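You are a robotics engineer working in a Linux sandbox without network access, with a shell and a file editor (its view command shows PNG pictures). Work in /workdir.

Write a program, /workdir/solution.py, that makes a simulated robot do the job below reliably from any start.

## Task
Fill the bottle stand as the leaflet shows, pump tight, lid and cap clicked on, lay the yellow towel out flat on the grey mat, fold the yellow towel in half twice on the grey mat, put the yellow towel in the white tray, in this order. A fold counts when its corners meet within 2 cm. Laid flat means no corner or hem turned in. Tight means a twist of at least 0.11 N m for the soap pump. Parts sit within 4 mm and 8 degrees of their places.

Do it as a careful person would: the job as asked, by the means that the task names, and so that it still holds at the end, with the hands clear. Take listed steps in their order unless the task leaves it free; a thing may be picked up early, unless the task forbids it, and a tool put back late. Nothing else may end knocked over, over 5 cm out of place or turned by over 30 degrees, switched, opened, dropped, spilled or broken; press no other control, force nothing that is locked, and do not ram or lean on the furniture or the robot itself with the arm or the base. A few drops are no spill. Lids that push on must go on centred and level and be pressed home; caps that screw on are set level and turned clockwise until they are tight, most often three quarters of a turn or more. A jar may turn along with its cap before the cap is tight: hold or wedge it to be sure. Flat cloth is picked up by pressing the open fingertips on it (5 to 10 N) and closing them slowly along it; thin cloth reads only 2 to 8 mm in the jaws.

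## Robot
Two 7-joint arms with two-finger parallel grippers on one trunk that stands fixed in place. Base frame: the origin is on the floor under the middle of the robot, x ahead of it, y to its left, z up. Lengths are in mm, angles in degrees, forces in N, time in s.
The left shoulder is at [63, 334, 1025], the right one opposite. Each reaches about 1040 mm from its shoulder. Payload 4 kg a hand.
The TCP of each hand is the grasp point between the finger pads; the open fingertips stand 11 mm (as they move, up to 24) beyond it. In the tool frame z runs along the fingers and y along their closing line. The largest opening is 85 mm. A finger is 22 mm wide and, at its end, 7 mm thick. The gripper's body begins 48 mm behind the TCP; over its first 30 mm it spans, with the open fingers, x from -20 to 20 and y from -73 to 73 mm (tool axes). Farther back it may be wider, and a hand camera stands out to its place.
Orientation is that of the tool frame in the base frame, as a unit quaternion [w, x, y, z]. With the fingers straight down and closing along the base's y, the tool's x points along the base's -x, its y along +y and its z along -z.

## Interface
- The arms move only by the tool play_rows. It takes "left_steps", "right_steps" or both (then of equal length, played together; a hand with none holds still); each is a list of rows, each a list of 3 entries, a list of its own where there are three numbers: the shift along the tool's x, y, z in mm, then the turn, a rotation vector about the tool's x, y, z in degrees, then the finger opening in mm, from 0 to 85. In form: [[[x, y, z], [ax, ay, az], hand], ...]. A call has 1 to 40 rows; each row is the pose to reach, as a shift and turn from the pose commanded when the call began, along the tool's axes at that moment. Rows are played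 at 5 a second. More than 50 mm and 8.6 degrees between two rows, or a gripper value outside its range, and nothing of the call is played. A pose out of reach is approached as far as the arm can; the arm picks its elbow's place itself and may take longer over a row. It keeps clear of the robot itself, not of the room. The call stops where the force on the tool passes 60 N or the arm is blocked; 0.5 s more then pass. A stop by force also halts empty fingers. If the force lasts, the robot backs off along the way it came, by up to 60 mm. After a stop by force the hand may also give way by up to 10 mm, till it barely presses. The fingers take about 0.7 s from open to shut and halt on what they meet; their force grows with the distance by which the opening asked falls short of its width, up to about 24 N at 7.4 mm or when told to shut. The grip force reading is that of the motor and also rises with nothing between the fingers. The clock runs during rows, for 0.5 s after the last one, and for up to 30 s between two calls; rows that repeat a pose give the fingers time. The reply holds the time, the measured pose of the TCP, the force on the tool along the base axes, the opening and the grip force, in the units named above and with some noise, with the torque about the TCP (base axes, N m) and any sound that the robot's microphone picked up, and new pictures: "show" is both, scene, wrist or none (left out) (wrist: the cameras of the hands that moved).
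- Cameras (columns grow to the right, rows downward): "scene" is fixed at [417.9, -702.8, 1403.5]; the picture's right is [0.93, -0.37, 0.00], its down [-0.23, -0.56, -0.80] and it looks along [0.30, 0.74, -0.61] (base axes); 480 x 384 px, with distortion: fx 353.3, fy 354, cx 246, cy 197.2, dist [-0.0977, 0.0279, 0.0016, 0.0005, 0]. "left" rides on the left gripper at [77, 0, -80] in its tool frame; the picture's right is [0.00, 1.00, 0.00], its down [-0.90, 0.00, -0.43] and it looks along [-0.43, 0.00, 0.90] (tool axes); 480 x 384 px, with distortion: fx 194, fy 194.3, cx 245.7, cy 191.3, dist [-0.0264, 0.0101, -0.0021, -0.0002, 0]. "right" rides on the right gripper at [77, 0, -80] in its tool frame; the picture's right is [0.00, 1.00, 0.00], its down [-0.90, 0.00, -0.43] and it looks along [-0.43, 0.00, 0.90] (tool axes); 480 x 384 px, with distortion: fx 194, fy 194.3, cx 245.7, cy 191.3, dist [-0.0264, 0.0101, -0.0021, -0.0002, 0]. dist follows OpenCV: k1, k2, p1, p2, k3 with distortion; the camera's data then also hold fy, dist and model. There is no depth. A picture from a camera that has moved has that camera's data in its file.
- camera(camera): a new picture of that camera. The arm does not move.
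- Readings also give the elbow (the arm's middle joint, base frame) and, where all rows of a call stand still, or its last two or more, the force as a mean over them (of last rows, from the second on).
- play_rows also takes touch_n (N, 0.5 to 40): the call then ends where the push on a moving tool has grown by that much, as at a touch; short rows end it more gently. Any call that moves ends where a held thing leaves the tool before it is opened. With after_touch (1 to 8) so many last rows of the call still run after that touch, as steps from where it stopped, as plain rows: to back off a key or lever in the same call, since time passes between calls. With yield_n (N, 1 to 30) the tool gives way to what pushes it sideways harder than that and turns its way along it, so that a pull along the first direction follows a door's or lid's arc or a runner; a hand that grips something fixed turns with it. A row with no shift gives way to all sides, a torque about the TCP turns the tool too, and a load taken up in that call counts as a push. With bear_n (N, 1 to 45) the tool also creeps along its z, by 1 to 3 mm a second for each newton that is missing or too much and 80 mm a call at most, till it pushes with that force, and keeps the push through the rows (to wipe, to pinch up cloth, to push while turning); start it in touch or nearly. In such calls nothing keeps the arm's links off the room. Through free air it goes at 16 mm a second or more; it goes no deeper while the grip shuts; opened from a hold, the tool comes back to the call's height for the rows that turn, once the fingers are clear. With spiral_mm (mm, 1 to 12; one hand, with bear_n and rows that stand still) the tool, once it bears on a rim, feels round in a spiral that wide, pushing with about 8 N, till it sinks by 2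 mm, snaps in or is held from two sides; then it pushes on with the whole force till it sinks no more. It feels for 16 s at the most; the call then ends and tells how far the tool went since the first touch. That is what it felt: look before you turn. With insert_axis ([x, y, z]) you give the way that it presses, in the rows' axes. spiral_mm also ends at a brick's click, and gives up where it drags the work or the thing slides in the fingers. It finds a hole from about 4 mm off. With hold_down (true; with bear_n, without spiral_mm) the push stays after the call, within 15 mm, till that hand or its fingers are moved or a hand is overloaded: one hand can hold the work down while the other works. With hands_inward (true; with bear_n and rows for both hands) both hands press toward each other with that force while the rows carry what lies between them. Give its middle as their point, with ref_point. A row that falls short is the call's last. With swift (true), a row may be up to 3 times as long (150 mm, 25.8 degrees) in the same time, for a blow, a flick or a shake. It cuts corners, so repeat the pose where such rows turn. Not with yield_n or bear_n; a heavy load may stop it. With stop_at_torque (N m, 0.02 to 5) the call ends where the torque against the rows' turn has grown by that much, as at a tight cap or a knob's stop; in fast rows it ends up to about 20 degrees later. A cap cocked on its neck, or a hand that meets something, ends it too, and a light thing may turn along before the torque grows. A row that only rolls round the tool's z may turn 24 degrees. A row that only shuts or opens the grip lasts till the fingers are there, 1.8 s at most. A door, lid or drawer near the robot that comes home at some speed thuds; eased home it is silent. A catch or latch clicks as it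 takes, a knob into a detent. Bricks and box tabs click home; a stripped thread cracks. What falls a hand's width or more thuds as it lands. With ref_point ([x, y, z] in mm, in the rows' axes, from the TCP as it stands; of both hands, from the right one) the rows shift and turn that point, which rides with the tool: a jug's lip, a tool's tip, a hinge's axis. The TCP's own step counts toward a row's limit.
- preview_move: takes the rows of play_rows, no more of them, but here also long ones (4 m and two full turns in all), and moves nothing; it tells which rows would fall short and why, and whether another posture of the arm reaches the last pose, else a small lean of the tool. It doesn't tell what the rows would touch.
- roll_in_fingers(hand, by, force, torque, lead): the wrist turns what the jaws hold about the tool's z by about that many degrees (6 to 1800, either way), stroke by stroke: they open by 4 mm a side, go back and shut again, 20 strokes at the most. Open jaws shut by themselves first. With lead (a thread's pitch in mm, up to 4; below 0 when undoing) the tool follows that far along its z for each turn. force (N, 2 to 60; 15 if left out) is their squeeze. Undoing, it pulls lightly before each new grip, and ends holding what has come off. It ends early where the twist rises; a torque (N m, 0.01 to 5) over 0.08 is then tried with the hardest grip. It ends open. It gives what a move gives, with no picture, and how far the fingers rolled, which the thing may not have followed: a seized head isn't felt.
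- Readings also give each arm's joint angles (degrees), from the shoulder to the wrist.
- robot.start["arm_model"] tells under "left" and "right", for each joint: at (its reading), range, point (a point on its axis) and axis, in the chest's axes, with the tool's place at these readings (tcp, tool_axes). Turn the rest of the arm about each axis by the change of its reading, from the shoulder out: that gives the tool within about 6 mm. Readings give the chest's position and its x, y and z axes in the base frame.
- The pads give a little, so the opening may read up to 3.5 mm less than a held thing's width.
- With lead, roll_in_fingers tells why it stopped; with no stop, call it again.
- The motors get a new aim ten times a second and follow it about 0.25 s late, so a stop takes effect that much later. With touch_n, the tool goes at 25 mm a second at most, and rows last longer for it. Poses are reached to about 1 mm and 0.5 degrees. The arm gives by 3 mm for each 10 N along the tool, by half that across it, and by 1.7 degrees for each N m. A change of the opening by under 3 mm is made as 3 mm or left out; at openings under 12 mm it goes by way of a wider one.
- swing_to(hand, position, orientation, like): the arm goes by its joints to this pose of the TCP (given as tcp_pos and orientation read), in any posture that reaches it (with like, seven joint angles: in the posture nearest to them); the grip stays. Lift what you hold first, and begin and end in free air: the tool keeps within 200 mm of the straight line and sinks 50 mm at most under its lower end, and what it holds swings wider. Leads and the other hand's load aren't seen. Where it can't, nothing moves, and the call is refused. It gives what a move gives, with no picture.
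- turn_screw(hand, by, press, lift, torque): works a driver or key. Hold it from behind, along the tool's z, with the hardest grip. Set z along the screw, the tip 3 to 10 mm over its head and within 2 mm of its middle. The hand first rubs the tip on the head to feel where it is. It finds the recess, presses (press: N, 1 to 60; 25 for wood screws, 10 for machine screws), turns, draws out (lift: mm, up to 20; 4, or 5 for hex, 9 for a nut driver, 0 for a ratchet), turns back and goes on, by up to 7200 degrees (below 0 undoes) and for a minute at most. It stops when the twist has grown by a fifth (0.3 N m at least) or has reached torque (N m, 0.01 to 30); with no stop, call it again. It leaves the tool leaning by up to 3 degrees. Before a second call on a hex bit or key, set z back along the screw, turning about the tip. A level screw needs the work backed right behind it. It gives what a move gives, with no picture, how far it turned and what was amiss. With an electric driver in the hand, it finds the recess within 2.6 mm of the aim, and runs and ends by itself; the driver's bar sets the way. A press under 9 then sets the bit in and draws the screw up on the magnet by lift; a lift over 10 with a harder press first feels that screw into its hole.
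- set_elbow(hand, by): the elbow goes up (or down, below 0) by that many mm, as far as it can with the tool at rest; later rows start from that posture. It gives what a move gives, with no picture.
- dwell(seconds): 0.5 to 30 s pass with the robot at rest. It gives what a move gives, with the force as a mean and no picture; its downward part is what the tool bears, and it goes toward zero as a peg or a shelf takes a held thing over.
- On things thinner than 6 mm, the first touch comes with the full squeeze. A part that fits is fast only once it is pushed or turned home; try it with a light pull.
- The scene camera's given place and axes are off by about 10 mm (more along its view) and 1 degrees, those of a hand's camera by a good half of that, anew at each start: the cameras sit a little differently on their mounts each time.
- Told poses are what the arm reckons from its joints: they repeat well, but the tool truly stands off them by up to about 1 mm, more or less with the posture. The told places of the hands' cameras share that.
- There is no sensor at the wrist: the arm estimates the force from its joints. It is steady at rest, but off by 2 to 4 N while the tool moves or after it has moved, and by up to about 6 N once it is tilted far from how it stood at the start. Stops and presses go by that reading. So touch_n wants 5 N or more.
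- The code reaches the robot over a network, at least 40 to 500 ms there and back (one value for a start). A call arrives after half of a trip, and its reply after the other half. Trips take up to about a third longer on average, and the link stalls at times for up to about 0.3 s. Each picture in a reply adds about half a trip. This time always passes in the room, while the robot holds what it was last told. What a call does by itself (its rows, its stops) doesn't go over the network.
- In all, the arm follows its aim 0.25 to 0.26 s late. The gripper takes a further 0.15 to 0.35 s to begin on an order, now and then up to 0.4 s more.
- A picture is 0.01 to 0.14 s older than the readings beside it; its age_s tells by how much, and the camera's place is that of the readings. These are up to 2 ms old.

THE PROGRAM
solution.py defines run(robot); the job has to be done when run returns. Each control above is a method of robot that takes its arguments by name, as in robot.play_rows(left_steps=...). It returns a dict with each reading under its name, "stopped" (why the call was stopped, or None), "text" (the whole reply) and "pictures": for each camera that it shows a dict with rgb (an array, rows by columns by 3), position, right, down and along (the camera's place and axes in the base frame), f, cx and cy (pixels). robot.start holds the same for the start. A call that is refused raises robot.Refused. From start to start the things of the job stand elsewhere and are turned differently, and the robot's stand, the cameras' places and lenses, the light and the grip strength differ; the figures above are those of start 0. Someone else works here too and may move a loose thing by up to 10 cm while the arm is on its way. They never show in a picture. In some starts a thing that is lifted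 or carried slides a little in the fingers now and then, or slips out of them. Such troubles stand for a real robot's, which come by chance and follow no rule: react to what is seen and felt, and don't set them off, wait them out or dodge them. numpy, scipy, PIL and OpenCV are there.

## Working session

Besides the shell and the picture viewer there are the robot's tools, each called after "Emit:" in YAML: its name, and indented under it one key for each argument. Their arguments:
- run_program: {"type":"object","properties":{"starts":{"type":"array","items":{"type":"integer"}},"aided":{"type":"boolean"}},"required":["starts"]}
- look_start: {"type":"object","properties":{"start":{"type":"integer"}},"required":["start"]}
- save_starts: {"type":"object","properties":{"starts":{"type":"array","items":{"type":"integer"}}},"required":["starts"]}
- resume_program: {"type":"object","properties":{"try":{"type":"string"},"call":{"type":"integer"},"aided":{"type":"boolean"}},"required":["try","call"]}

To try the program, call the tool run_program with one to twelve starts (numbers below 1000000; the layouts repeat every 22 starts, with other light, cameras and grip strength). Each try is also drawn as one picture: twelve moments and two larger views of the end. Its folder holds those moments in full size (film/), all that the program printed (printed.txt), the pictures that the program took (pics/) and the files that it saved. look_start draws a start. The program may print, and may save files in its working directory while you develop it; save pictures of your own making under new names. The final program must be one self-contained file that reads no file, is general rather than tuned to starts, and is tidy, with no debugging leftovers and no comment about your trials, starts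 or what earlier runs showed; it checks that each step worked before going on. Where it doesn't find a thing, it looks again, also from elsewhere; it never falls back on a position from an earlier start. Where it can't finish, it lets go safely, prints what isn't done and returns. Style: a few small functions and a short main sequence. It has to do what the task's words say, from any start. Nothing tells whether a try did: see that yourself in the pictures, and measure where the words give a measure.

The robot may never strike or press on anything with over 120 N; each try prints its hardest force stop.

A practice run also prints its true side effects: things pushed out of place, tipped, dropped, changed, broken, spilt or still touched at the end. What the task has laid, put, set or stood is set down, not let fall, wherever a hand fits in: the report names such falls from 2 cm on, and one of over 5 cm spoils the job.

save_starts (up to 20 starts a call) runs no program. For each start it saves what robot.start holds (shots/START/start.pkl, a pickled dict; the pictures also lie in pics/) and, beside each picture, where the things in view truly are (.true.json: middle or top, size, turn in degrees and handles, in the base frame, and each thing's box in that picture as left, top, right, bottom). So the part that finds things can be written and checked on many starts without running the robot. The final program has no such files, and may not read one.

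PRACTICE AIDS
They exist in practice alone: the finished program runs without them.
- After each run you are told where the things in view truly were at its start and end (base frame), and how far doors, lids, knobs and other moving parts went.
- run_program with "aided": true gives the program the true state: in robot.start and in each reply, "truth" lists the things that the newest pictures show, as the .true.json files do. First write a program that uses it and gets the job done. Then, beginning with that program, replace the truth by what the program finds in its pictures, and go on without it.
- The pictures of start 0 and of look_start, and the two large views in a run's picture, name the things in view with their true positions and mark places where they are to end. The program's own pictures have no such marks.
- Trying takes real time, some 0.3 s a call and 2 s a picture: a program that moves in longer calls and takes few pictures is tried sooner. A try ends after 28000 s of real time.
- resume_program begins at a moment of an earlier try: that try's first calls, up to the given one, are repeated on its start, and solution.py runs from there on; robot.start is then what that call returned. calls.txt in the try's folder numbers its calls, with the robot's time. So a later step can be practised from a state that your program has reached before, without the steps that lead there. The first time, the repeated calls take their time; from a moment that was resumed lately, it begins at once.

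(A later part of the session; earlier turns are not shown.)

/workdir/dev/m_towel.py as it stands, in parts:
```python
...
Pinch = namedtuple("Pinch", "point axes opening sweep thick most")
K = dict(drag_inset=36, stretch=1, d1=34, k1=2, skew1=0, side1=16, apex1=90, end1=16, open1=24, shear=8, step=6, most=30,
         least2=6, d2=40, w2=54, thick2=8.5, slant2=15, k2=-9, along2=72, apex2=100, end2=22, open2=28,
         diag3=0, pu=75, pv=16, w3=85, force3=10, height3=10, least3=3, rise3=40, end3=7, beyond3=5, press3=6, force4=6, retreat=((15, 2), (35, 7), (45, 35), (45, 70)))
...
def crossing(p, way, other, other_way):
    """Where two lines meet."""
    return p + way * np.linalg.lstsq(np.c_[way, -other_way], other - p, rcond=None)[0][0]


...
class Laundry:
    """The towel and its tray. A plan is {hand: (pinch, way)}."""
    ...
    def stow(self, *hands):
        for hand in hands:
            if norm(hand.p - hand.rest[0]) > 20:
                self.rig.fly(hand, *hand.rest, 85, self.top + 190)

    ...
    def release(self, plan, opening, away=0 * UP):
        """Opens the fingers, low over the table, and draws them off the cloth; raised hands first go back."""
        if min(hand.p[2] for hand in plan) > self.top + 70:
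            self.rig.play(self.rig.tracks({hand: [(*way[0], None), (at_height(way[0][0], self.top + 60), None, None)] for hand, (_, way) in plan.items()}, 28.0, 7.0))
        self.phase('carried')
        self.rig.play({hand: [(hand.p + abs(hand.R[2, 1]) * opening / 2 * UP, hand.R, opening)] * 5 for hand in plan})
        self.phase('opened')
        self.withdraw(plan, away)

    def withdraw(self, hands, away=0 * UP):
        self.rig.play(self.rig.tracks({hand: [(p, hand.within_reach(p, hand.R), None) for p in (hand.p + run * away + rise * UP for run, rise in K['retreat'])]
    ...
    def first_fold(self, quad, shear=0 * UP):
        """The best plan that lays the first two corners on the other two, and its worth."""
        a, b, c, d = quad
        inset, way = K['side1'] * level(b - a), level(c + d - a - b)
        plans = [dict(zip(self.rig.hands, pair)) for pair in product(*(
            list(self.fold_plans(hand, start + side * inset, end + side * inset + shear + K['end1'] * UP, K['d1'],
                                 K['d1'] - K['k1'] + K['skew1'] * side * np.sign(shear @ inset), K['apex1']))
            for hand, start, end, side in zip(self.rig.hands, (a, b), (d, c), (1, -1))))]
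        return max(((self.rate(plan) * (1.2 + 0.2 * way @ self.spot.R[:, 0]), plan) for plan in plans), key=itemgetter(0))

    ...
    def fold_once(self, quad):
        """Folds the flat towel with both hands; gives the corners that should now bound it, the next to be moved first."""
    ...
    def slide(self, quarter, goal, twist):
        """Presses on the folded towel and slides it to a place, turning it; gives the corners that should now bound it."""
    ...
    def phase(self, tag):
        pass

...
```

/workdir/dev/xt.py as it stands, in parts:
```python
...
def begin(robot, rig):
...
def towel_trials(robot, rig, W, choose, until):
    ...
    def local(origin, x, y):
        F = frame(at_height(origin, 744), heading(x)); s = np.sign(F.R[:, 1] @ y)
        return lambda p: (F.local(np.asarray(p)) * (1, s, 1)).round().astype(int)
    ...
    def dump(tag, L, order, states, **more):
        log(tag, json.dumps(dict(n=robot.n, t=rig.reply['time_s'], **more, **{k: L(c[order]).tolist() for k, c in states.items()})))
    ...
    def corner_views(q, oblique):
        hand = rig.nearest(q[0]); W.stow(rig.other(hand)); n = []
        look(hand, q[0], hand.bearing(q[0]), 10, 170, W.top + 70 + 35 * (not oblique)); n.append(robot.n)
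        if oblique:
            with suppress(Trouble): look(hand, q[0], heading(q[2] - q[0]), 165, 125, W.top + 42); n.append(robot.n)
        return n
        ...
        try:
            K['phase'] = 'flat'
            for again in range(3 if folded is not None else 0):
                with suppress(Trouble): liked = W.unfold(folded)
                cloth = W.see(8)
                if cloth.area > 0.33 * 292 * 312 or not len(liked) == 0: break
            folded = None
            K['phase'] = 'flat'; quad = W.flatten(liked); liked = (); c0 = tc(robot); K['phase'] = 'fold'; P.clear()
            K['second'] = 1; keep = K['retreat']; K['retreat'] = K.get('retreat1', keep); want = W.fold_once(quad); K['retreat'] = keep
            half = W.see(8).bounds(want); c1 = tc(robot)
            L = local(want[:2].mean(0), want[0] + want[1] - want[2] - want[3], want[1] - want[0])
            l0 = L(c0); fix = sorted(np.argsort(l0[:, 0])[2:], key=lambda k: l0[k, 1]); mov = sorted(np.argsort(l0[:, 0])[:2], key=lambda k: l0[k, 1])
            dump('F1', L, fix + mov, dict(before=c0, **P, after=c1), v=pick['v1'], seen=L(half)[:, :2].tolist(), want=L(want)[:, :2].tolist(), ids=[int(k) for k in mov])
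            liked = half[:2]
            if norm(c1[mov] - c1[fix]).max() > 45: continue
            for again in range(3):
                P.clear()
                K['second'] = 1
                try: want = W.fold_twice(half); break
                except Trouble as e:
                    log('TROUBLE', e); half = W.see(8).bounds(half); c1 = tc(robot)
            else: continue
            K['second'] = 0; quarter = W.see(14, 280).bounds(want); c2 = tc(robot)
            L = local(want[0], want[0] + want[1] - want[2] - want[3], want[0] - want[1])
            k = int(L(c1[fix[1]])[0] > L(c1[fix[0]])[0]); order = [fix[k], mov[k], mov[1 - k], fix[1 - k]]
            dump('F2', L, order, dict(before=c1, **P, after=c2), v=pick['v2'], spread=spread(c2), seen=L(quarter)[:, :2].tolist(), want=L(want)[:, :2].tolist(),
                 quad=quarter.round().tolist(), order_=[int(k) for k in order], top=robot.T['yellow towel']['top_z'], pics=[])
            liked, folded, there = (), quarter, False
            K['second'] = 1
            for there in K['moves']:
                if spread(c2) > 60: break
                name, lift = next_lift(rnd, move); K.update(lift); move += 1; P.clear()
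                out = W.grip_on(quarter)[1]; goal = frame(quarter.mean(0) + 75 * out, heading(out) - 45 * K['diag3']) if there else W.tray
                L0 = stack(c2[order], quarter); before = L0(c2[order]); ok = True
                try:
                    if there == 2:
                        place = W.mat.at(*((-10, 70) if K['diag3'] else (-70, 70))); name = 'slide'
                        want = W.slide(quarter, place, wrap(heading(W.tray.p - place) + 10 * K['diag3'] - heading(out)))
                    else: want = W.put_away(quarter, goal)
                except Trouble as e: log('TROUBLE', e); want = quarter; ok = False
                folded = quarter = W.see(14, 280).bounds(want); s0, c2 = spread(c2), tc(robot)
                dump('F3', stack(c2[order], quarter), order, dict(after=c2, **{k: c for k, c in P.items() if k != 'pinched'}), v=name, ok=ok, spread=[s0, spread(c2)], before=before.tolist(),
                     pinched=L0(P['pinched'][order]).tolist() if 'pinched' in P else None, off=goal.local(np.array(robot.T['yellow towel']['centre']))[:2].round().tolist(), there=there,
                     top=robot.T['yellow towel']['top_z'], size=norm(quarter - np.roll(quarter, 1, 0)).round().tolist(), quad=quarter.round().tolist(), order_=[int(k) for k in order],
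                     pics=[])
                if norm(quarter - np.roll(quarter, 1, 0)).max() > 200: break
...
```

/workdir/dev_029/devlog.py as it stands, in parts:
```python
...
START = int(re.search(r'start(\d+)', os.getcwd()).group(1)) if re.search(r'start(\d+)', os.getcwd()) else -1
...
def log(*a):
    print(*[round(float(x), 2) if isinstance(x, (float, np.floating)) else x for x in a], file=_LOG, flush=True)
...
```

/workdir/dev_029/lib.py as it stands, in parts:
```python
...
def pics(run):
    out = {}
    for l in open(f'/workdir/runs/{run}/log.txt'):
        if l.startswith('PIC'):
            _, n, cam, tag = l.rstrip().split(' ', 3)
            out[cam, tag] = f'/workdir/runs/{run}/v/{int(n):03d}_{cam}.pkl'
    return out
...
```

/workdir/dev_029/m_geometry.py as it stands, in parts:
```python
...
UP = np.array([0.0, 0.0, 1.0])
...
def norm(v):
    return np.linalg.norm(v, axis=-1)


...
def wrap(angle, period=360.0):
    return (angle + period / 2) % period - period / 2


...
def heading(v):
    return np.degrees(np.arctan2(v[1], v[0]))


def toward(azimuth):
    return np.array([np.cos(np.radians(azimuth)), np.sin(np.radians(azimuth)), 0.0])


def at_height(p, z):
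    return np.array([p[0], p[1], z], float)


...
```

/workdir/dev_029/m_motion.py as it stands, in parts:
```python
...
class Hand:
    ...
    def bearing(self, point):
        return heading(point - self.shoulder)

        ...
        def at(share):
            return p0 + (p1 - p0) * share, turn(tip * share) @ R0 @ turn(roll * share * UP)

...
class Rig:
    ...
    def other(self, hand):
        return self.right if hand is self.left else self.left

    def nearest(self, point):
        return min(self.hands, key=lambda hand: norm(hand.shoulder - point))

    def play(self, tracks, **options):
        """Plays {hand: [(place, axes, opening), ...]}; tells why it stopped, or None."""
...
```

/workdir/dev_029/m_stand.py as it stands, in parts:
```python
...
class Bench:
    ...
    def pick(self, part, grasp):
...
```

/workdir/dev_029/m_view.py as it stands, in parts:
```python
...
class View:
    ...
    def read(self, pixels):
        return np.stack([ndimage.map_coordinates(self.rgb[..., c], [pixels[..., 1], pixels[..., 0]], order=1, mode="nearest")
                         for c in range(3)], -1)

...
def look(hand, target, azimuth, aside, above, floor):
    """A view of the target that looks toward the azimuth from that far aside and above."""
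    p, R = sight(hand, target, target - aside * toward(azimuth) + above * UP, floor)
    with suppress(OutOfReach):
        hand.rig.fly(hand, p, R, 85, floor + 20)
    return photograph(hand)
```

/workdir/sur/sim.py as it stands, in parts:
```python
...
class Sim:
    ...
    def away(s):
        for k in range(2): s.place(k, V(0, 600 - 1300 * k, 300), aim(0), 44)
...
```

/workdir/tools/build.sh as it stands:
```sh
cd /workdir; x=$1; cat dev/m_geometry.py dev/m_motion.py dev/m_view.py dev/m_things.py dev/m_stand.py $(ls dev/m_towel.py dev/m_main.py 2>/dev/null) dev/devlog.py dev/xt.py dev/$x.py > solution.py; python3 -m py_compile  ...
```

View /workdir/viz/a.png

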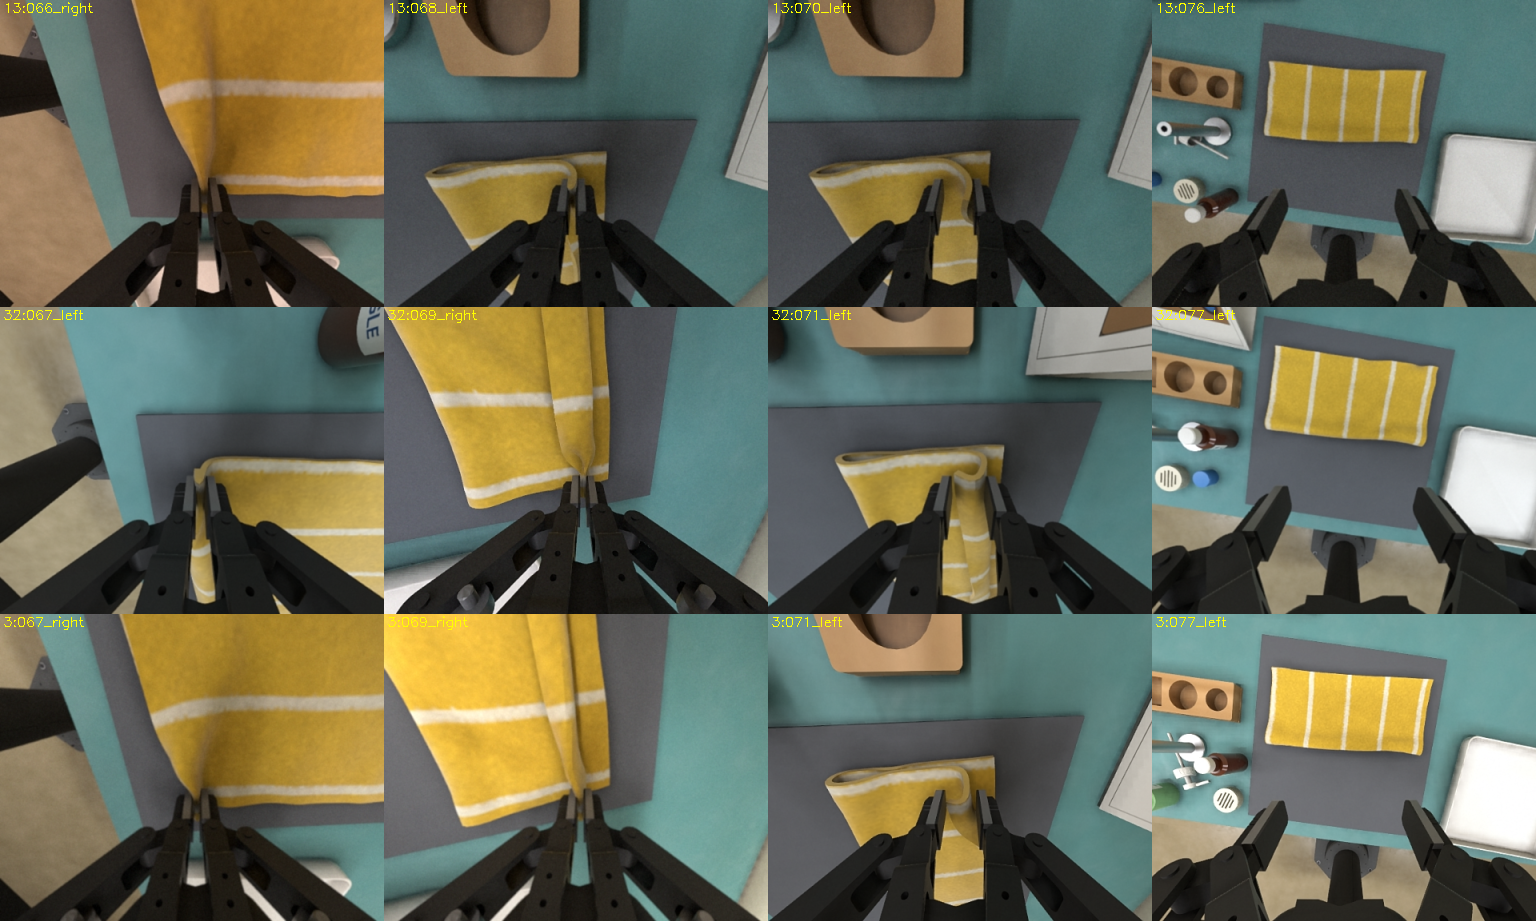

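```bash
cd /workdir && mkdir -p dev_031 && cp dev/*.py dev_031/ && python3 - <<'E'
import re
s=open('dev/m_towel.py').read()
s=s.replace("""        self.phase('opened')
        self.withdraw(plan, away)

    def withdraw""","""        if K.get('widen') and away.any():
            self.rig.play({hand: [(hand.p + share * K['ahead'] * away, hand.R, opening + share * (K['widen'] - opening)) for share in (0.33, 0.67, 1, 1, 1, 1)] for hand in plan})
        self.phase('opened')
        self.withdraw(plan, away)

    def withdraw""")
s=s.replace("end + side * inset + shear + K['end1'] * UP","end + side * inset * (1 + K['contract'] / 2 / K['side1']) + shear + K['end1'] * UP")
s=s.replace("K = dict(drag_inset=36, stretch=1, d1=34, k1=2, skew1=0, side1=16, apex1=90, end1=16, open1=24, shear=8,","K = dict(drag_inset=36, stretch=1, d1=34, k1=1, skew1=3.5, side1=16, apex1=90, end1=16, open1=24, shear=13, contract=4,")
s=s.replace("least2=6, d2=40, w2=54, thick2=8.5, slant2=15, k2=-9,","least2=6, d2=43, w2=57, thick2=8.5, slant2=15, k2=2,")
open('dev/m_towel.py','w').write(s)
s=open('dev/xt.py').read()
s=s.replace("K['retreat'] = K.get('retreat1', keep); want = W.fold_once(quad); K['retreat'] = keep","K['retreat'] = K.get('retreat1') or keep; K['widen'] = K.get('widen1'); want = W.fold_once(quad); K['retreat'] = keep; K['widen'] = 0")
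s=s.replace("""            dump('F1', L, fix + mov, dict(before=c0, **P, after=c1), v=pick['v1'],""","""            pics = []
            for p in half[:2]:
                hand = rig.nearest(p); W.stow(rig.other(hand)); look(hand, p, hand.bearing(p), 15, 190, W.top + 105); pics.append(robot.n)
            dump('F1', L, fix + mov, dict(before=c0, **P, after=c1), pics=pics, quad=want.round(1).tolist(), v=pick['v1'],""")
s=s.replace("if norm(c1[mov] - c1[fix]).max() > 45: continue","if norm(c1[mov] - c1[fix]).max() > 45 or K.get('again'): continue")
s=s.replace("top=robot.T['yellow towel']['top_z'], pics=[])","top=robot.T['yellow towel']['top_z'], pics=corner_views(quarter, 1))")
s=s.replace("                     pics=[])\n","                     pics=corner_views(quarter, 0) if there != 2 else [])\n")
s=s.replace("""place = W.mat.at(*((-10, 70) if K['diag3'] else (-70, 70))); name = 'slide'
                        want = W.slide(quarter, place, wrap(heading(W.tray.p - place) + 10 * K['diag3'] - heading(out)))""","""back = max((W.tray.R @ toward(a) for a in range(0, 360, 90)), key=lambda way: way @ W.mat.R[:, 1] * W.side)
                        x = W.mat.local(crossing(at_height(W.tray.p, W.top), back, W.mat.at(0, -70 * W.side), W.mat.R[:, 0]))[0]
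                        place = W.mat.at(np.clip(x, -95, -20), -70 * W.side); name = 'slide'; log('STAGE', x, W.side, heading(back))
                        want = W.slide(quarter, place, wrap(heading(-back) - heading(out)))""")
open('dev/xt.py','w').write(s)
open('dev/x21.py','w').write('''
V1 = dict(A=dict(end1=16, widen1=0, retreat1=None), D=dict(end1=14, widen1=85, ahead=0, retreat1=((0, 30), (0, 70))), F=dict(end1=14, widen1=70, ahead=23, retreat1=((6, 20), (12, 45), (12, 70))))
LIFTS = dict(L=dict(rise3=45), M=dict(rise3=70), H=dict(rise3=95))
TOWELS = (3, 10, 13, 18, 21, 5, 8, 16, 25, 32, 35, 54)
def choose(r, trial):
    k = TOWELS.index(START); b = ('DFADF'[k % 5], 'FD'[k % 2])[trial > 1]
    return {**V1[b], 'v1': b, 'v2': 'C', 'moves': (2, 0), 'once': 1, 'again': trial == 1}
def next_lift(r, move):
    k = TOWELS.index(START)
    name = 'LMH'[k % 3]
    return name, LIFTS[name]

def job(robot, rig):
    mat, B = begin(robot, rig)
    towel_trials(robot, rig, Laundry(rig, mat, [B.stand]), choose, 380)
''')
E
grep -n "self.side" dev/m_towel.py | head -3; grep -h "^MAT" runs/031_start3/log.txt; grep -h "PLAN slide" runs/031_start*/log.txt; sed -n '/^def look/,/^def /p' dev/m_view.py
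```

```text
176:        self.side = np.sign(mat.local(things[0].p)[1])
178:        self.where = mat.at(150, -260 * self.side)
181:        self.obstacles = [*things, self.walls, leaflet(mat.at(200, 205 * self.side), mat.R)]
MAT [715.8  88.  743.9] -0.14 [2.24, -0.49, -8.58, -0.09, -0.57, 0.29] [0.92, 0.95, 0.98]
MAT [713.4  89.5 743.6] -0.11 [3.38, 0.3, 2.27, 0.23, -0.1, 0.29] [0.8, 0.81, 0.82]
PLAN slide 0.34 left -30 16 130 [10, 4, 0, 0, 0, 0]
PLAN slide 0.34 left -60 16 170 [6, 0, 0, 0, 0, 0]
PLAN slide 0.34 left -30 16 137 [10, 4, 0, 0, 0, 0]
PLAN slide 0.4 right 0 0 -90 [0, 0, 0, 0, 0, 0]
PLAN slide 0.35 left -30 12 175 [6, 0, 0, 0, 0, 0]
PLAN slide 0.34 left -30 16 172 [6, 0, 0, 0, 0, 0]
PLAN slide 0.34 left -30 16 135 [8, 2, 0, 0, 0, 0]
PLAN slide 0.34 left -30 16 175 [8, 0, 0, 0, 0, 0]
PLAN slide 0.34 right 30 16 43 [10, 8, 4, 0, 0, 0]
PLAN slide 0.34 left -30 16 128 [10, 4, 0, 0, 0, 0]
PLAN slide 0.34 left 0 16 -176 [6, 0, 0, 0, 0, 0]
def look(hand, target, azimuth, aside, above, floor):
    """A view of the target that looks toward the azimuth from that far aside and above."""
    p, R = sight(hand, target, target - aside * toward(azimuth) + above * UP, floor)
    with suppress(OutOfReach):
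        hand.rig.fly(hand, p, R, 85, floor + 20)
    return photograph(hand)
```

```bash
cd /workdir && sed -i 's/np.clip(x, -95, -20)/np.clip(x, -85, -20)/' dev/xt.py && sh tools/build.sh x21
```

```text
1900 solution.py
```

Emit:
run_program:
  starts: [3,10,13,18,21,5,8,16,25,32,35,54]
  aided: true

```text
start 3: the program ran to its end; ended at 367 s after 188 calls; force stops 0; side effects: none; picture: runs/032_start3/film.png
truly, at the start (base frame, mm): soap bottle middle [681.0, 643.0, 791.0], turned 97.0 degrees; freshener jar middle [547.0, 464.0, 767.0], turned 97.0 degrees; gargle bottle middle [639.0, 309.0, 784.0], turned -121.0 degrees; soap pump middle [632.0, 415.0, 752.0], turned -64.0 degrees; vented lid middle [557.0, 321.0, 749.0], turned -113.0 degrees; dosing cap middle [671.0, 530.0, 752.0], turned 136.0 degrees; yellow towel middle [937.0, -196.0, 757.0], its own corners [[906.0, -217.0, 743.0], [943.0, -298.0, 744.0], [1008.0, -88.0, 743.0], [791.0, -118.0, 744.0]], 40% lying open; grey mat top [715.0, 90.0, 744.0], turned -90.0 degrees; white tray top [637.0, -268.0, 744.0], turned -94.0 degrees; pump holder middle [658.0, 411.0, 791.0], turned -93.0 degrees; white tray middle [637.0, -268.0, 752.0], turned -94.0 degrees; bottle stand middle [760.0, 413.0, 753.0], turned -90.0 degrees
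truly, at the end (base frame, mm): soap bottle middle [681.0, 643.0, 791.0], turned 97.0 degrees; freshener jar middle [547.0, 464.0, 767.0], turned 97.0 degrees; gargle bottle middle [639.0, 309.0, 784.0], turned -121.0 degrees; soap pump middle [632.0, 415.0, 752.0], turned -64.0 degrees; vented lid middle [557.0, 321.0, 749.0], turned -113.0 degrees; dosing cap middle [671.0, 530.0, 752.0], turned 136.0 degrees; yellow towel middle [637.0, -274.0, 761.0], its own corners [[561.0, -212.0, 747.0], [582.0, -209.0, 753.0], [556.0, -216.0, 751.0], [543.0, -224.0, 749.0]], 25% lying open; grey mat top [715.0, 90.0, 744.0], turned -90.0 degrees; white tray top [637.0, -268.0, 744.0], turned -94.0 degrees; white tray middle [637.0, -268.0, 752.0], turned -94.0 degrees; pump holder middle [658.0, 411.0, 791.0], turned -93.0 degrees

start 10: the program ran to its end; ended at 428 s after 205 calls; force stops 0; side effects: none; picture: runs/032_start10/film.png
truly, at the start (base frame, mm): soap bottle middle [694.0, 632.0, 791.0], turned -168.0 degrees; freshener jar middle [594.0, 623.0, 767.0], turned -23.0 degrees; gargle bottle middle [660.0, 328.0, 784.0], turned -90.0 degrees; soap pump middle [653.0, 480.0, 752.0], turned 164.0 degrees; vented lid middle [560.0, 431.0, 749.0], turned -89.0 degrees; dosing cap middle [572.0, 360.0, 752.0], turned 174.0 degrees; yellow towel middle [917.0, -198.0, 759.0], its own corners [[884.0, -223.0, 743.0], [926.0, -299.0, 743.0], [996.0, -85.0, 745.0], [785.0, -95.0, 749.0]], 37% lying open; grey mat top [715.0, 90.0, 744.0], turned -90.0 degrees; white tray top [645.0, -245.0, 744.0], turned -90.0 degrees; white tray middle [645.0, -245.0, 752.0], turned -90.0 degrees; pump holder middle [652.0, 395.0, 791.0], turned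 -86.0 degrees
truly, at the end (base frame, mm): soap bottle middle [694.0, 632.0, 791.0], turned -168.0 degrees; freshener jar middle [594.0, 623.0, 767.0], turned -23.0 degrees; gargle bottle middle [660.0, 328.0, 784.0], turned -90.0 degrees; soap pump middle [653.0, 480.0, 752.0], turned 164.0 degrees; vented lid middle [560.0, 431.0, 749.0], turned -89.0 degrees; dosing cap middle [572.0, 360.0, 752.0], turned 174.0 degrees; yellow towel middle [635.0, -248.0, 759.0], its own corners [[554.0, -189.0, 747.0], [564.0, -181.0, 751.0], [564.0, -177.0, 755.0], [552.0, -199.0, 775.0]], 24% lying open; grey mat top [715.0, 90.0, 744.0], turned -90.0 degrees; white tray top [645.0, -245.0, 744.0], turned -90.0 degrees; white tray middle [645.0, -245.0, 752.0], turned -90.0 degrees; pump holder middle [652.0, 395.0, 791.0], turned -86.0 degrees

start 13: the program ran to its end; ended at 442 s after 204 calls; force stops 0; side effects: none; picture: runs/032_start13/film.png
truly, at the start (base frame, mm): soap bottle middle [733.0, 566.0, 791.0], turned 163.0 degrees; freshener jar middle [637.0, 527.0, 767.0], turned -73.0 degrees; gargle bottle middle [529.0, 321.0, 784.0], turned -83.0 degrees; soap pump middle [633.0, 380.0, 752.0], turned 160.0 degrees; vented lid middle [535.0, 403.0, 749.0], turned -63.0 degrees; dosing cap middle [544.0, 491.0, 752.0], turned -68.0 degrees; yellow towel middle [917.0, -174.0, 758.0], its own corners [[895.0, -190.0, 743.0], [928.0, -275.0, 745.0], [980.0, -52.0, 745.0], [783.0, -84.0, 747.0]], 37% lying open; grey mat top [715.0, 90.0, 744.0], turned -90.0 degrees; white tray top [634.0, -249.0, 744.0], turned -87.0 degrees; white tray middle [634.0, -249.0, 752.0], turned -87.0 degrees; pump holder middle [672.0, 355.0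, 791.0], turned -96.0 degrees
truly, at the end (base frame, mm): soap bottle middle [733.0, 566.0, 791.0], turned 163.0 degrees; freshener jar middle [637.0, 527.0, 767.0], turned -73.0 degrees; gargle bottle middle [529.0, 321.0, 784.0], turned -83.0 degrees; soap pump middle [633.0, 380.0, 752.0], turned 160.0 degrees; vented lid middle [535.0, 403.0, 749.0], turned -63.0 degrees; dosing cap middle [544.0, 491.0, 752.0], turned -68.0 degrees; yellow towel middle [635.0, -254.0, 756.0], its own corners [[564.0, -185.0, 747.0], [566.0, -179.0, 753.0], [562.0, -176.0, 758.0], [554.0, -199.0, 765.0]], 27% lying open; grey mat top [715.0, 90.0, 744.0], turned -90.0 degrees; white tray top [634.0, -249.0, 744.0], turned -87.0 degrees; white tray middle [634.0, -249.0, 752.0], turned -87.0 degrees; pump holder middle [672.0, 355.0, 791.0], turned -96.0 degrees

start 18: the program ran to its end; ended at 413 s after 161 calls; force stops 0; side effects: none; picture: runs/032_start18/film.png
truly, at the start (base frame, mm): soap bottle middle [870.0, -208.0, 791.0], turned 21.0 degrees; freshener jar middle [721.0, -88.0, 767.0], turned 125.0 degrees; gargle bottle middle [628.0, -300.0, 784.0], turned -141.0 degrees; soap pump middle [662.0, -124.0, 752.0], turned -132.0 degrees; vented lid middle [548.0, -178.0, 749.0], turned -21.0 degrees; dosing cap middle [583.0, -250.0, 752.0], turned -177.0 degrees; yellow towel middle [468.0, -842.0, 758.0], its own corners [[424.0, -835.0, 743.0], [402.0, -918.0, 743.0], [593.0, -803.0, 743.0], [414.0, -684.0, 749.0]], 41% lying open; grey mat top [499.0, -513.0, 744.0], turned -135.0 degrees; white tray top [182.0, -719.0, 744.0], turned -138.0 degrees; pump holder middle [679.0, -192.0, 791.0], turned -140.0 degrees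; white tray middle [182.0, -719.0, 752.0], turned -138.0 degrees
truly, at the end (base frame, mm): soap bottle middle [870.0, -208.0, 791.0], turned 21.0 degrees; freshener jar middle [721.0, -88.0, 767.0], turned 125.0 degrees; gargle bottle middle [628.0, -300.0, 784.0], turned -141.0 degrees; soap pump middle [662.0, -124.0, 752.0], turned -132.0 degrees; vented lid middle [548.0, -178.0, 749.0], turned -21.0 degrees; dosing cap middle [583.0, -250.0, 752.0], turned -177.0 degrees; yellow towel middle [468.0, -497.0, 750.0], its own corners [[507.0, -691.0, 747.0], [670.0, -467.0, 747.0], [484.0, -335.0, 747.0], [259.0, -513.0, 756.0]], 82% lying open; grey mat top [499.0, -513.0, 744.0], turned -135.0 degrees; white tray top [182.0, -719.0, 744.0], turned -138.0 degrees; white tray middle [182.0, -719.0, 752.0], turned -138.0 degrees

start 21: the program ran to its end; ended at 402 s after 187 calls; force stops 0; side effects: none; picture: runs/032_start21/film.png
truly, at the start (base frame, mm): soap bottle middle [703.0, -115.0, 791.0], turned 159.0 degrees; freshener jar middle [627.0, -170.0, 767.0], turned -114.0 degrees; gargle bottle middle [905.0, -186.0, 784.0], turned -131.0 degrees; soap pump middle [739.0, -181.0, 752.0], turned 41.0 degrees; vented lid middle [635.0, -296.0, 749.0], turned -168.0 degrees; dosing cap middle [577.0, -244.0, 752.0], turned 150.0 degrees; yellow towel middle [436.0, -889.0, 759.0], its own corners [[386.0, -865.0, 743.0], [368.0, -952.0, 743.0], [582.0, -913.0, 745.0], [446.0, -743.0, 743.0]], 36% lying open; grey mat top [499.0, -513.0, 744.0], turned -135.0 degrees; white tray top [197.0, -708.0, 744.0], turned -137.0 degrees
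truly, at the end (base frame, mm): soap bottle middle [703.0, -115.0, 791.0], turned 159.0 degrees; freshener jar middle [627.0, -170.0, 767.0], turned -114.0 degrees; gargle bottle middle [905.0, -186.0, 784.0], turned -131.0 degrees; soap pump middle [739.0, -181.0, 752.0], turned 41.0 degrees; vented lid middle [635.0, -296.0, 749.0], turned -168.0 degrees; dosing cap middle [577.0, -244.0, 752.0], turned 150.0 degrees; yellow towel middle [476.0, -495.0, 747.0], its own corners [[463.0, -284.0, 750.0], [688.0, -471.0, 756.0], [490.0, -709.0, 748.0], [270.0, -521.0, 753.0]], 98% lying open; grey mat top [499.0, -513.0, 744.0], turned -135.0 degrees; white tray top [197.0, -708.0, 744.0], turned -137.0 degrees; white tray middle [197.0, -708.0, 752.0], turned -137.0 degrees

start 5: the program ran to its end; ended at 415 s after 171 calls; force stops 0; side effects: none; picture: runs/032_start5/film.png
truly, at the start (base frame, mm): soap bottle middle [637.0, 380.0, 791.0], turned 61.0 degrees; freshener jar middle [591.0, 291.0, 767.0], turned -81.0 degrees; gargle bottle middle [621.0, 130.0, 784.0], turned -76.0 degrees; soap pump middle [508.0, 372.0, 752.0], turned 103.0 degrees; vented lid middle [541.0, 189.0, 749.0], turned -83.0 degrees; dosing cap middle [539.0, 113.0, 752.0], turned -142.0 degrees; yellow towel middle [944.0, -442.0, 759.0], its own corners [[912.0, -443.0, 743.0], [939.0, -536.0, 743.0], [1068.0, -354.0, 744.0], [847.0, -320.0, 744.0]], 39% lying open; grey mat top [715.0, -110.0, 744.0], turned -90.0 degrees; white tray top [626.0, -435.0, 744.0], turned -91.0 degrees; pump holder middle [655.0, 210.0, 791.0], turned -90.0 degrees; white tray middle [626.0, -435.0, 752.0], turned -91.0 degrees; bottle stand middle [760.0, 213.0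, 753.0], turned -90.0 degrees
truly, at the end (base frame, mm): soap bottle middle [637.0, 380.0, 791.0], turned 61.0 degrees; freshener jar middle [591.0, 291.0, 767.0], turned -81.0 degrees; gargle bottle middle [621.0, 130.0, 784.0], turned -76.0 degrees; soap pump middle [508.0, 372.0, 752.0], turned 103.0 degrees; vented lid middle [541.0, 189.0, 749.0], turned -83.0 degrees; dosing cap middle [539.0, 113.0, 752.0], turned -142.0 degrees; yellow towel middle [683.0, -82.0, 747.0], its own corners [[831.0, -236.0, 751.0], [846.0, 54.0, 747.0], [532.0, 68.0, 749.0], [533.0, -220.0, 751.0]], 98% lying open; grey mat top [715.0, -110.0, 744.0], turned -90.0 degrees; white tray top [626.0, -435.0, 744.0], turned -91.0 degrees; white tray middle [626.0, -435.0, 752.0], turned -91.0 degrees; pump holder middle [655.0, 210.0, 791.0], turned -90.0 degrees

start 8: the program ran to its end; ended at 388 s after 157 calls; force stops 0; side effects: none; picture: runs/032_start8/film.png
truly, at the start (base frame, mm): soap bottle middle [655.0, 498.0, 791.0], turned -90.0 degrees; freshener jar middle [569.0, 585.0, 767.0], turned -96.0 degrees; gargle bottle middle [630.0, 341.0, 784.0], turned -102.0 degrees; soap pump middle [487.0, 556.0, 752.0], turned 155.0 degrees; vented lid middle [567.0, 498.0, 749.0], turned -141.0 degrees; dosing cap middle [536.0, 361.0, 752.0], turned -123.0 degrees; yellow towel middle [943.0, -196.0, 760.0], its own corners [[909.0, -218.0, 743.0], [985.0, -288.0, 743.0], [978.0, -51.0, 744.0], [808.0, -168.0, 743.0]], 35% lying open; grey mat top [715.0, 90.0, 744.0], turned -90.0 degrees; white tray top [637.0, -283.0, 744.0], turned -88.0 degrees; white tray middle [637.0, -283.0, 752.0], turned -88.0 degrees
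truly, at the end (base frame, mm): soap bottle middle [655.0, 498.0, 791.0], turned -90.0 degrees; freshener jar middle [569.0, 585.0, 767.0], turned -96.0 degrees; gargle bottle middle [630.0, 341.0, 784.0], turned -102.0 degrees; soap pump middle [487.0, 556.0, 752.0], turned 155.0 degrees; vented lid middle [567.0, 498.0, 749.0], turned -141.0 degrees; dosing cap middle [536.0, 361.0, 752.0], turned -123.0 degrees; yellow towel middle [754.0, 98.0, 753.0], its own corners [[809.0, 212.0, 775.0], [722.0, -17.0, 754.0], [845.0, -56.0, 753.0], [829.0, 234.0, 749.0]], 50% lying open; grey mat top [715.0, 90.0, 744.0], turned -90.0 degrees; white tray top [637.0, -283.0, 744.0], turned -88.0 degrees; pump holder middle [655.0, 410.0, 791.0], turned -90.0 degrees; white tray middle [637.0, -283.0, 752.0], turned -88.0 degrees; bottle stand middle [760.0, 413.0, 753.0], turned -90.0 degrees

start 16: the program ran to its end; ended at 434 s after 205 calls; force stops 0; side effects: none; picture: runs/032_start16/film.png
truly, at the start (base frame, mm): soap bottle middle [646.0, 610.0, 791.0], turned -53.0 degrees; freshener jar middle [560.0, 464.0, 767.0], turned -85.0 degrees; gargle bottle middle [682.0, 491.0, 784.0], turned -82.0 degrees; soap pump middle [649.0, 333.0, 759.0], turned 47.0 degrees; vented lid middle [544.0, 585.0, 749.0], turned -47.0 degrees; dosing cap middle [534.0, 382.0, 752.0], turned -116.0 degrees; yellow towel middle [901.0, -219.0, 758.0], its own corners [[878.0, -246.0, 743.0], [927.0, -320.0, 744.0], [959.0, -92.0, 745.0], [749.0, -146.0, 744.0]], 36% lying open; grey mat top [715.0, 90.0, 744.0], turned -90.0 degrees; white tray top [625.0, -278.0, 744.0], turned -89.0 degrees; pump holder middle [655.0, 410.0, 791.0], turned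 -90.0 degrees; bottle stand middle [760.0, 413.0, 753.0], turned -90.0 degrees; white tray middle [625.0, -278.0, 752.0], turned -89.0 degrees
truly, at the end (base frame, mm): soap bottle middle [646.0, 610.0, 791.0], turned -53.0 degrees; freshener jar middle [560.0, 464.0, 767.0], turned -85.0 degrees; gargle bottle middle [682.0, 491.0, 784.0], turned -82.0 degrees; soap pump middle [649.0, 333.0, 759.0], turned 47.0 degrees; vented lid middle [544.0, 585.0, 749.0], turned -47.0 degrees; dosing cap middle [534.0, 382.0, 752.0], turned -116.0 degrees; yellow towel middle [624.0, -283.0, 756.0], its own corners [[548.0, -210.0, 748.0], [573.0, -209.0, 754.0], [561.0, -210.0, 753.0], [544.0, -219.0, 756.0]], 28% lying open; grey mat top [715.0, 90.0, 744.0], turned -90.0 degrees; white tray top [625.0, -278.0, 744.0], turned -89.0 degrees; white tray middle [625.0, -278.0, 752.0], turned -89.0 degrees; pump holder middle [655.0, 410.0, 791.0], turned -90.0 degrees

start 25: the program ran to its end; ended at 419 s after 206 calls; force stops 0; side effects: none; picture: runs/032_start25/film.png
truly, at the start (base frame, mm): soap bottle middle [681.0, 643.0, 791.0], turned 97.0 degrees; freshener jar middle [547.0, 464.0, 767.0], turned 97.0 degrees; gargle bottle middle [639.0, 309.0, 784.0], turned -121.0 degrees; soap pump middle [632.0, 415.0, 752.0], turned -64.0 degrees; vented lid middle [557.0, 321.0, 749.0], turned -113.0 degrees; dosing cap middle [671.0, 530.0, 752.0], turned 136.0 degrees; yellow towel middle [937.0, -196.0, 757.0], its own corners [[906.0, -217.0, 743.0], [943.0, -298.0, 744.0], [1008.0, -88.0, 743.0], [791.0, -118.0, 744.0]], 40% lying open; grey mat top [715.0, 90.0, 744.0], turned -90.0 degrees; white tray top [637.0, -268.0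, 744.0], turned -94.0 degrees; white tray middle [637.0, -268.0, 752.0], turned -94.0 degrees; pump holder middle [658.0, 411.0, 791.0], turned -93.0 degrees; bottle stand middle [760.0, 413.0, 753.0], turned -90.0 degrees
truly, at the end (base frame, mm): soap bottle middle [681.0, 643.0, 791.0], turned 97.0 degrees; freshener jar middle [547.0, 464.0, 767.0], turned 97.0 degrees; gargle bottle middle [639.0, 309.0, 784.0], turned -121.0 degrees; soap pump middle [632.0, 415.0, 752.0], turned -64.0 degrees; vented lid middle [557.0, 321.0, 749.0], turned -113.0 degrees; dosing cap middle [671.0, 530.0, 752.0], turned 136.0 degrees; yellow towel middle [632.0, -272.0, 758.0], its own corners [[576.0, -189.0, 747.0], [576.0, -191.0, 753.0], [573.0, -187.0, 758.0], [569.0, -202.0, 767.0]], 25% lying open; grey mat top [715.0, 90.0, 744.0], turned -90.0 degrees; white tray top [637.0, -268.0, 744.0], turned -94.0 degrees; white tray middle [637.0, -268.0, 752.0], turned -94.0 degrees; pump holder middle [658.0, 411.0, 791.0], turned -93.0 degrees

start 32: the program ran to its end; ended at 438 s after 216 calls; force stops 0; side effects: none; picture: runs/032_start32/film.png
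truly, at the start (base frame, mm): soap bottle middle [694.0, 632.0, 791.0], turned -168.0 degrees; freshener jar middle [594.0, 623.0, 767.0], turned -23.0 degrees; gargle bottle middle [660.0, 328.0, 784.0], turned -90.0 degrees; soap pump middle [653.0, 480.0, 752.0], turned 164.0 degrees; vented lid middle [560.0, 431.0, 749.0], turned -89.0 degrees; dosing cap middle [572.0, 360.0, 752.0], turned 174.0 degrees; yellow towel middle [917.0, -198.0, 759.0], its own corners [[884.0, -223.0, 743.0], [926.0, -299.0, 743.0], [996.0, -85.0, 745.0], [785.0, -95.0, 749.0]], 37% lying open; grey mat top [715.0, 90.0, 744.0], turned -90.0 degrees; white tray top [645.0, -245.0, 744.0], turned -90.0 degrees; white tray middle [645.0, -245.0, 752.0], turned -90.0 degrees; pump holder middle [652.0, 395.0, 791.0], turned -86.0 degrees; bottle stand middle [760.0, 413.0, 753.0], turned -90.0 degrees
truly, at the end (base frame, mm): soap bottle middle [694.0, 632.0, 791.0], turned -168.0 degrees; freshener jar middle [594.0, 623.0, 767.0], turned -23.0 degrees; gargle bottle middle [660.0, 328.0, 784.0], turned -90.0 degrees; soap pump middle [653.0, 480.0, 752.0], turned 164.0 degrees; vented lid middle [560.0, 431.0, 749.0], turned -89.0 degrees; dosing cap middle [572.0, 360.0, 752.0], turned 174.0 degrees; yellow towel middle [643.0, -246.0, 757.0], its own corners [[566.0, -175.0, 747.0], [588.0, -176.0, 754.0], [572.0, -174.0, 753.0], [553.0, -190.0, 751.0]], 27% lying open; grey mat top [715.0, 90.0, 744.0], turned -90.0 degrees; white tray top [645.0, -245.0, 744.0], turned -90.0 degrees; white tray middle [645.0, -245.0, 752.0], turned -90.0 degrees; pump holder middle [652.0, 395.0, 791.0], turned -86.0 degrees

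start 35: the program ran to its end; ended at 394 s after 174 calls; force stops 0; side effects: none; picture: runs/032_start35/film.png
truly, at the start (base frame, mm): soap bottle middle [732.0, 566.0, 791.0], turned 163.0 degrees; freshener jar middle [636.0, 527.0, 767.0], turned -73.0 degrees; gargle bottle middle [529.0, 321.0, 784.0], turned -83.0 degrees; soap pump middle [633.0, 380.0, 752.0], turned 160.0 degrees; vented lid middle [535.0, 403.0, 749.0], turned -63.0 degrees; dosing cap middle [544.0, 491.0, 752.0], turned -68.0 degrees; yellow towel middle [917.0, -173.0, 758.0], its own corners [[895.0, -190.0, 743.0], [928.0, -275.0, 745.0], [980.0, -51.0, 745.0], [783.0, -84.0, 747.0]], 37% lying open; grey mat top [715.0, 90.0, 744.0], turned -90.0 degrees; white tray top [634.0, -249.0, 744.0], turned -87.0 degrees; pump holder middle [672.0, 355.0, 791.0], turned -96.0 degrees; white tray middle [634.0, -249.0, 752.0], turned -87.0 degrees
truly, at the end (base frame, mm): soap bottle middle [732.0, 566.0, 791.0], turned 163.0 degrees; freshener jar middle [636.0, 527.0, 767.0], turned -73.0 degrees; gargle bottle middle [529.0, 321.0, 784.0], turned -83.0 degrees; soap pump middle [633.0, 380.0, 752.0], turned 160.0 degrees; vented lid middle [535.0, 403.0, 749.0], turned -63.0 degrees; dosing cap middle [544.0, 491.0, 752.0], turned -68.0 degrees; yellow towel middle [694.0, 74.0, 747.0], its own corners [[826.0, -85.0, 747.0], [544.0, -73.0, 748.0], [559.0, 236.0, 747.0], [848.0, 223.0, 751.0]], 98% lying open; grey mat top [715.0, 90.0, 744.0], turned -90.0 degrees; white tray top [634.0, -249.0, 744.0], turned -87.0 degrees; pump holder middle [672.0, 355.0, 791.0], turned -96.0 degrees; white tray middle [634.0, -249.0, 752.0], turned -87.0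 degrees; bottle stand middle [760.0, 413.0, 753.0], turned -90.0 degrees

start 54: the program ran to its end; ended at 481 s after 206 calls; force stops 0; side effects: none; picture: runs/032_start54/film.png
truly, at the start (base frame, mm): soap bottle middle [695.0, 632.0, 791.0], turned -168.0 degrees; freshener jar middle [594.0, 623.0, 767.0], turned -24.0 degrees; gargle bottle middle [660.0, 328.0, 784.0], turned -90.0 degrees; soap pump middle [653.0, 480.0, 752.0], turned 164.0 degrees; vented lid middle [560.0, 431.0, 749.0], turned -89.0 degrees; dosing cap middle [572.0, 360.0, 752.0], turned 174.0 degrees; yellow towel middle [917.0, -198.0, 759.0], its own corners [[883.0, -223.0, 743.0], [926.0, -299.0, 743.0], [996.0, -85.0, 745.0], [785.0, -95.0, 749.0]], 37% lying open; grey mat top [715.0, 90.0, 744.0], turned -90.0 degrees; white tray top [645.0, -245.0, 744.0], turned -90.0 degrees; white tray middle [645.0, -245.0, 752.0], turned -90.0 degrees
truly, at the end (base frame, mm): soap bottle middle [695.0, 632.0, 791.0], turned -168.0 degrees; freshener jar middle [594.0, 623.0, 767.0], turned -24.0 degrees; gargle bottle middle [660.0, 328.0, 784.0], turned -90.0 degrees; soap pump middle [653.0, 480.0, 752.0], turned 164.0 degrees; vented lid middle [560.0, 431.0, 749.0], turned -89.0 degrees; dosing cap middle [572.0, 360.0, 752.0], turned 174.0 degrees; yellow towel middle [642.0, -249.0, 757.0], its own corners [[563.0, -183.0, 751.0], [586.0, -164.0, 752.0], [578.0, -167.0, 755.0], [574.0, -180.0, 768.0]], 27% lying open; grey mat top [715.0, 90.0, 744.0], turned -90.0 degrees; white tray top [645.0, -245.0, 744.0], turned -90.0 degrees; white tray middle [645.0, -245.0, 752.0], turned -90.0 degrees; pump holder middle [652.0, 395.0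, 791.0], turned -86.0 degrees
```

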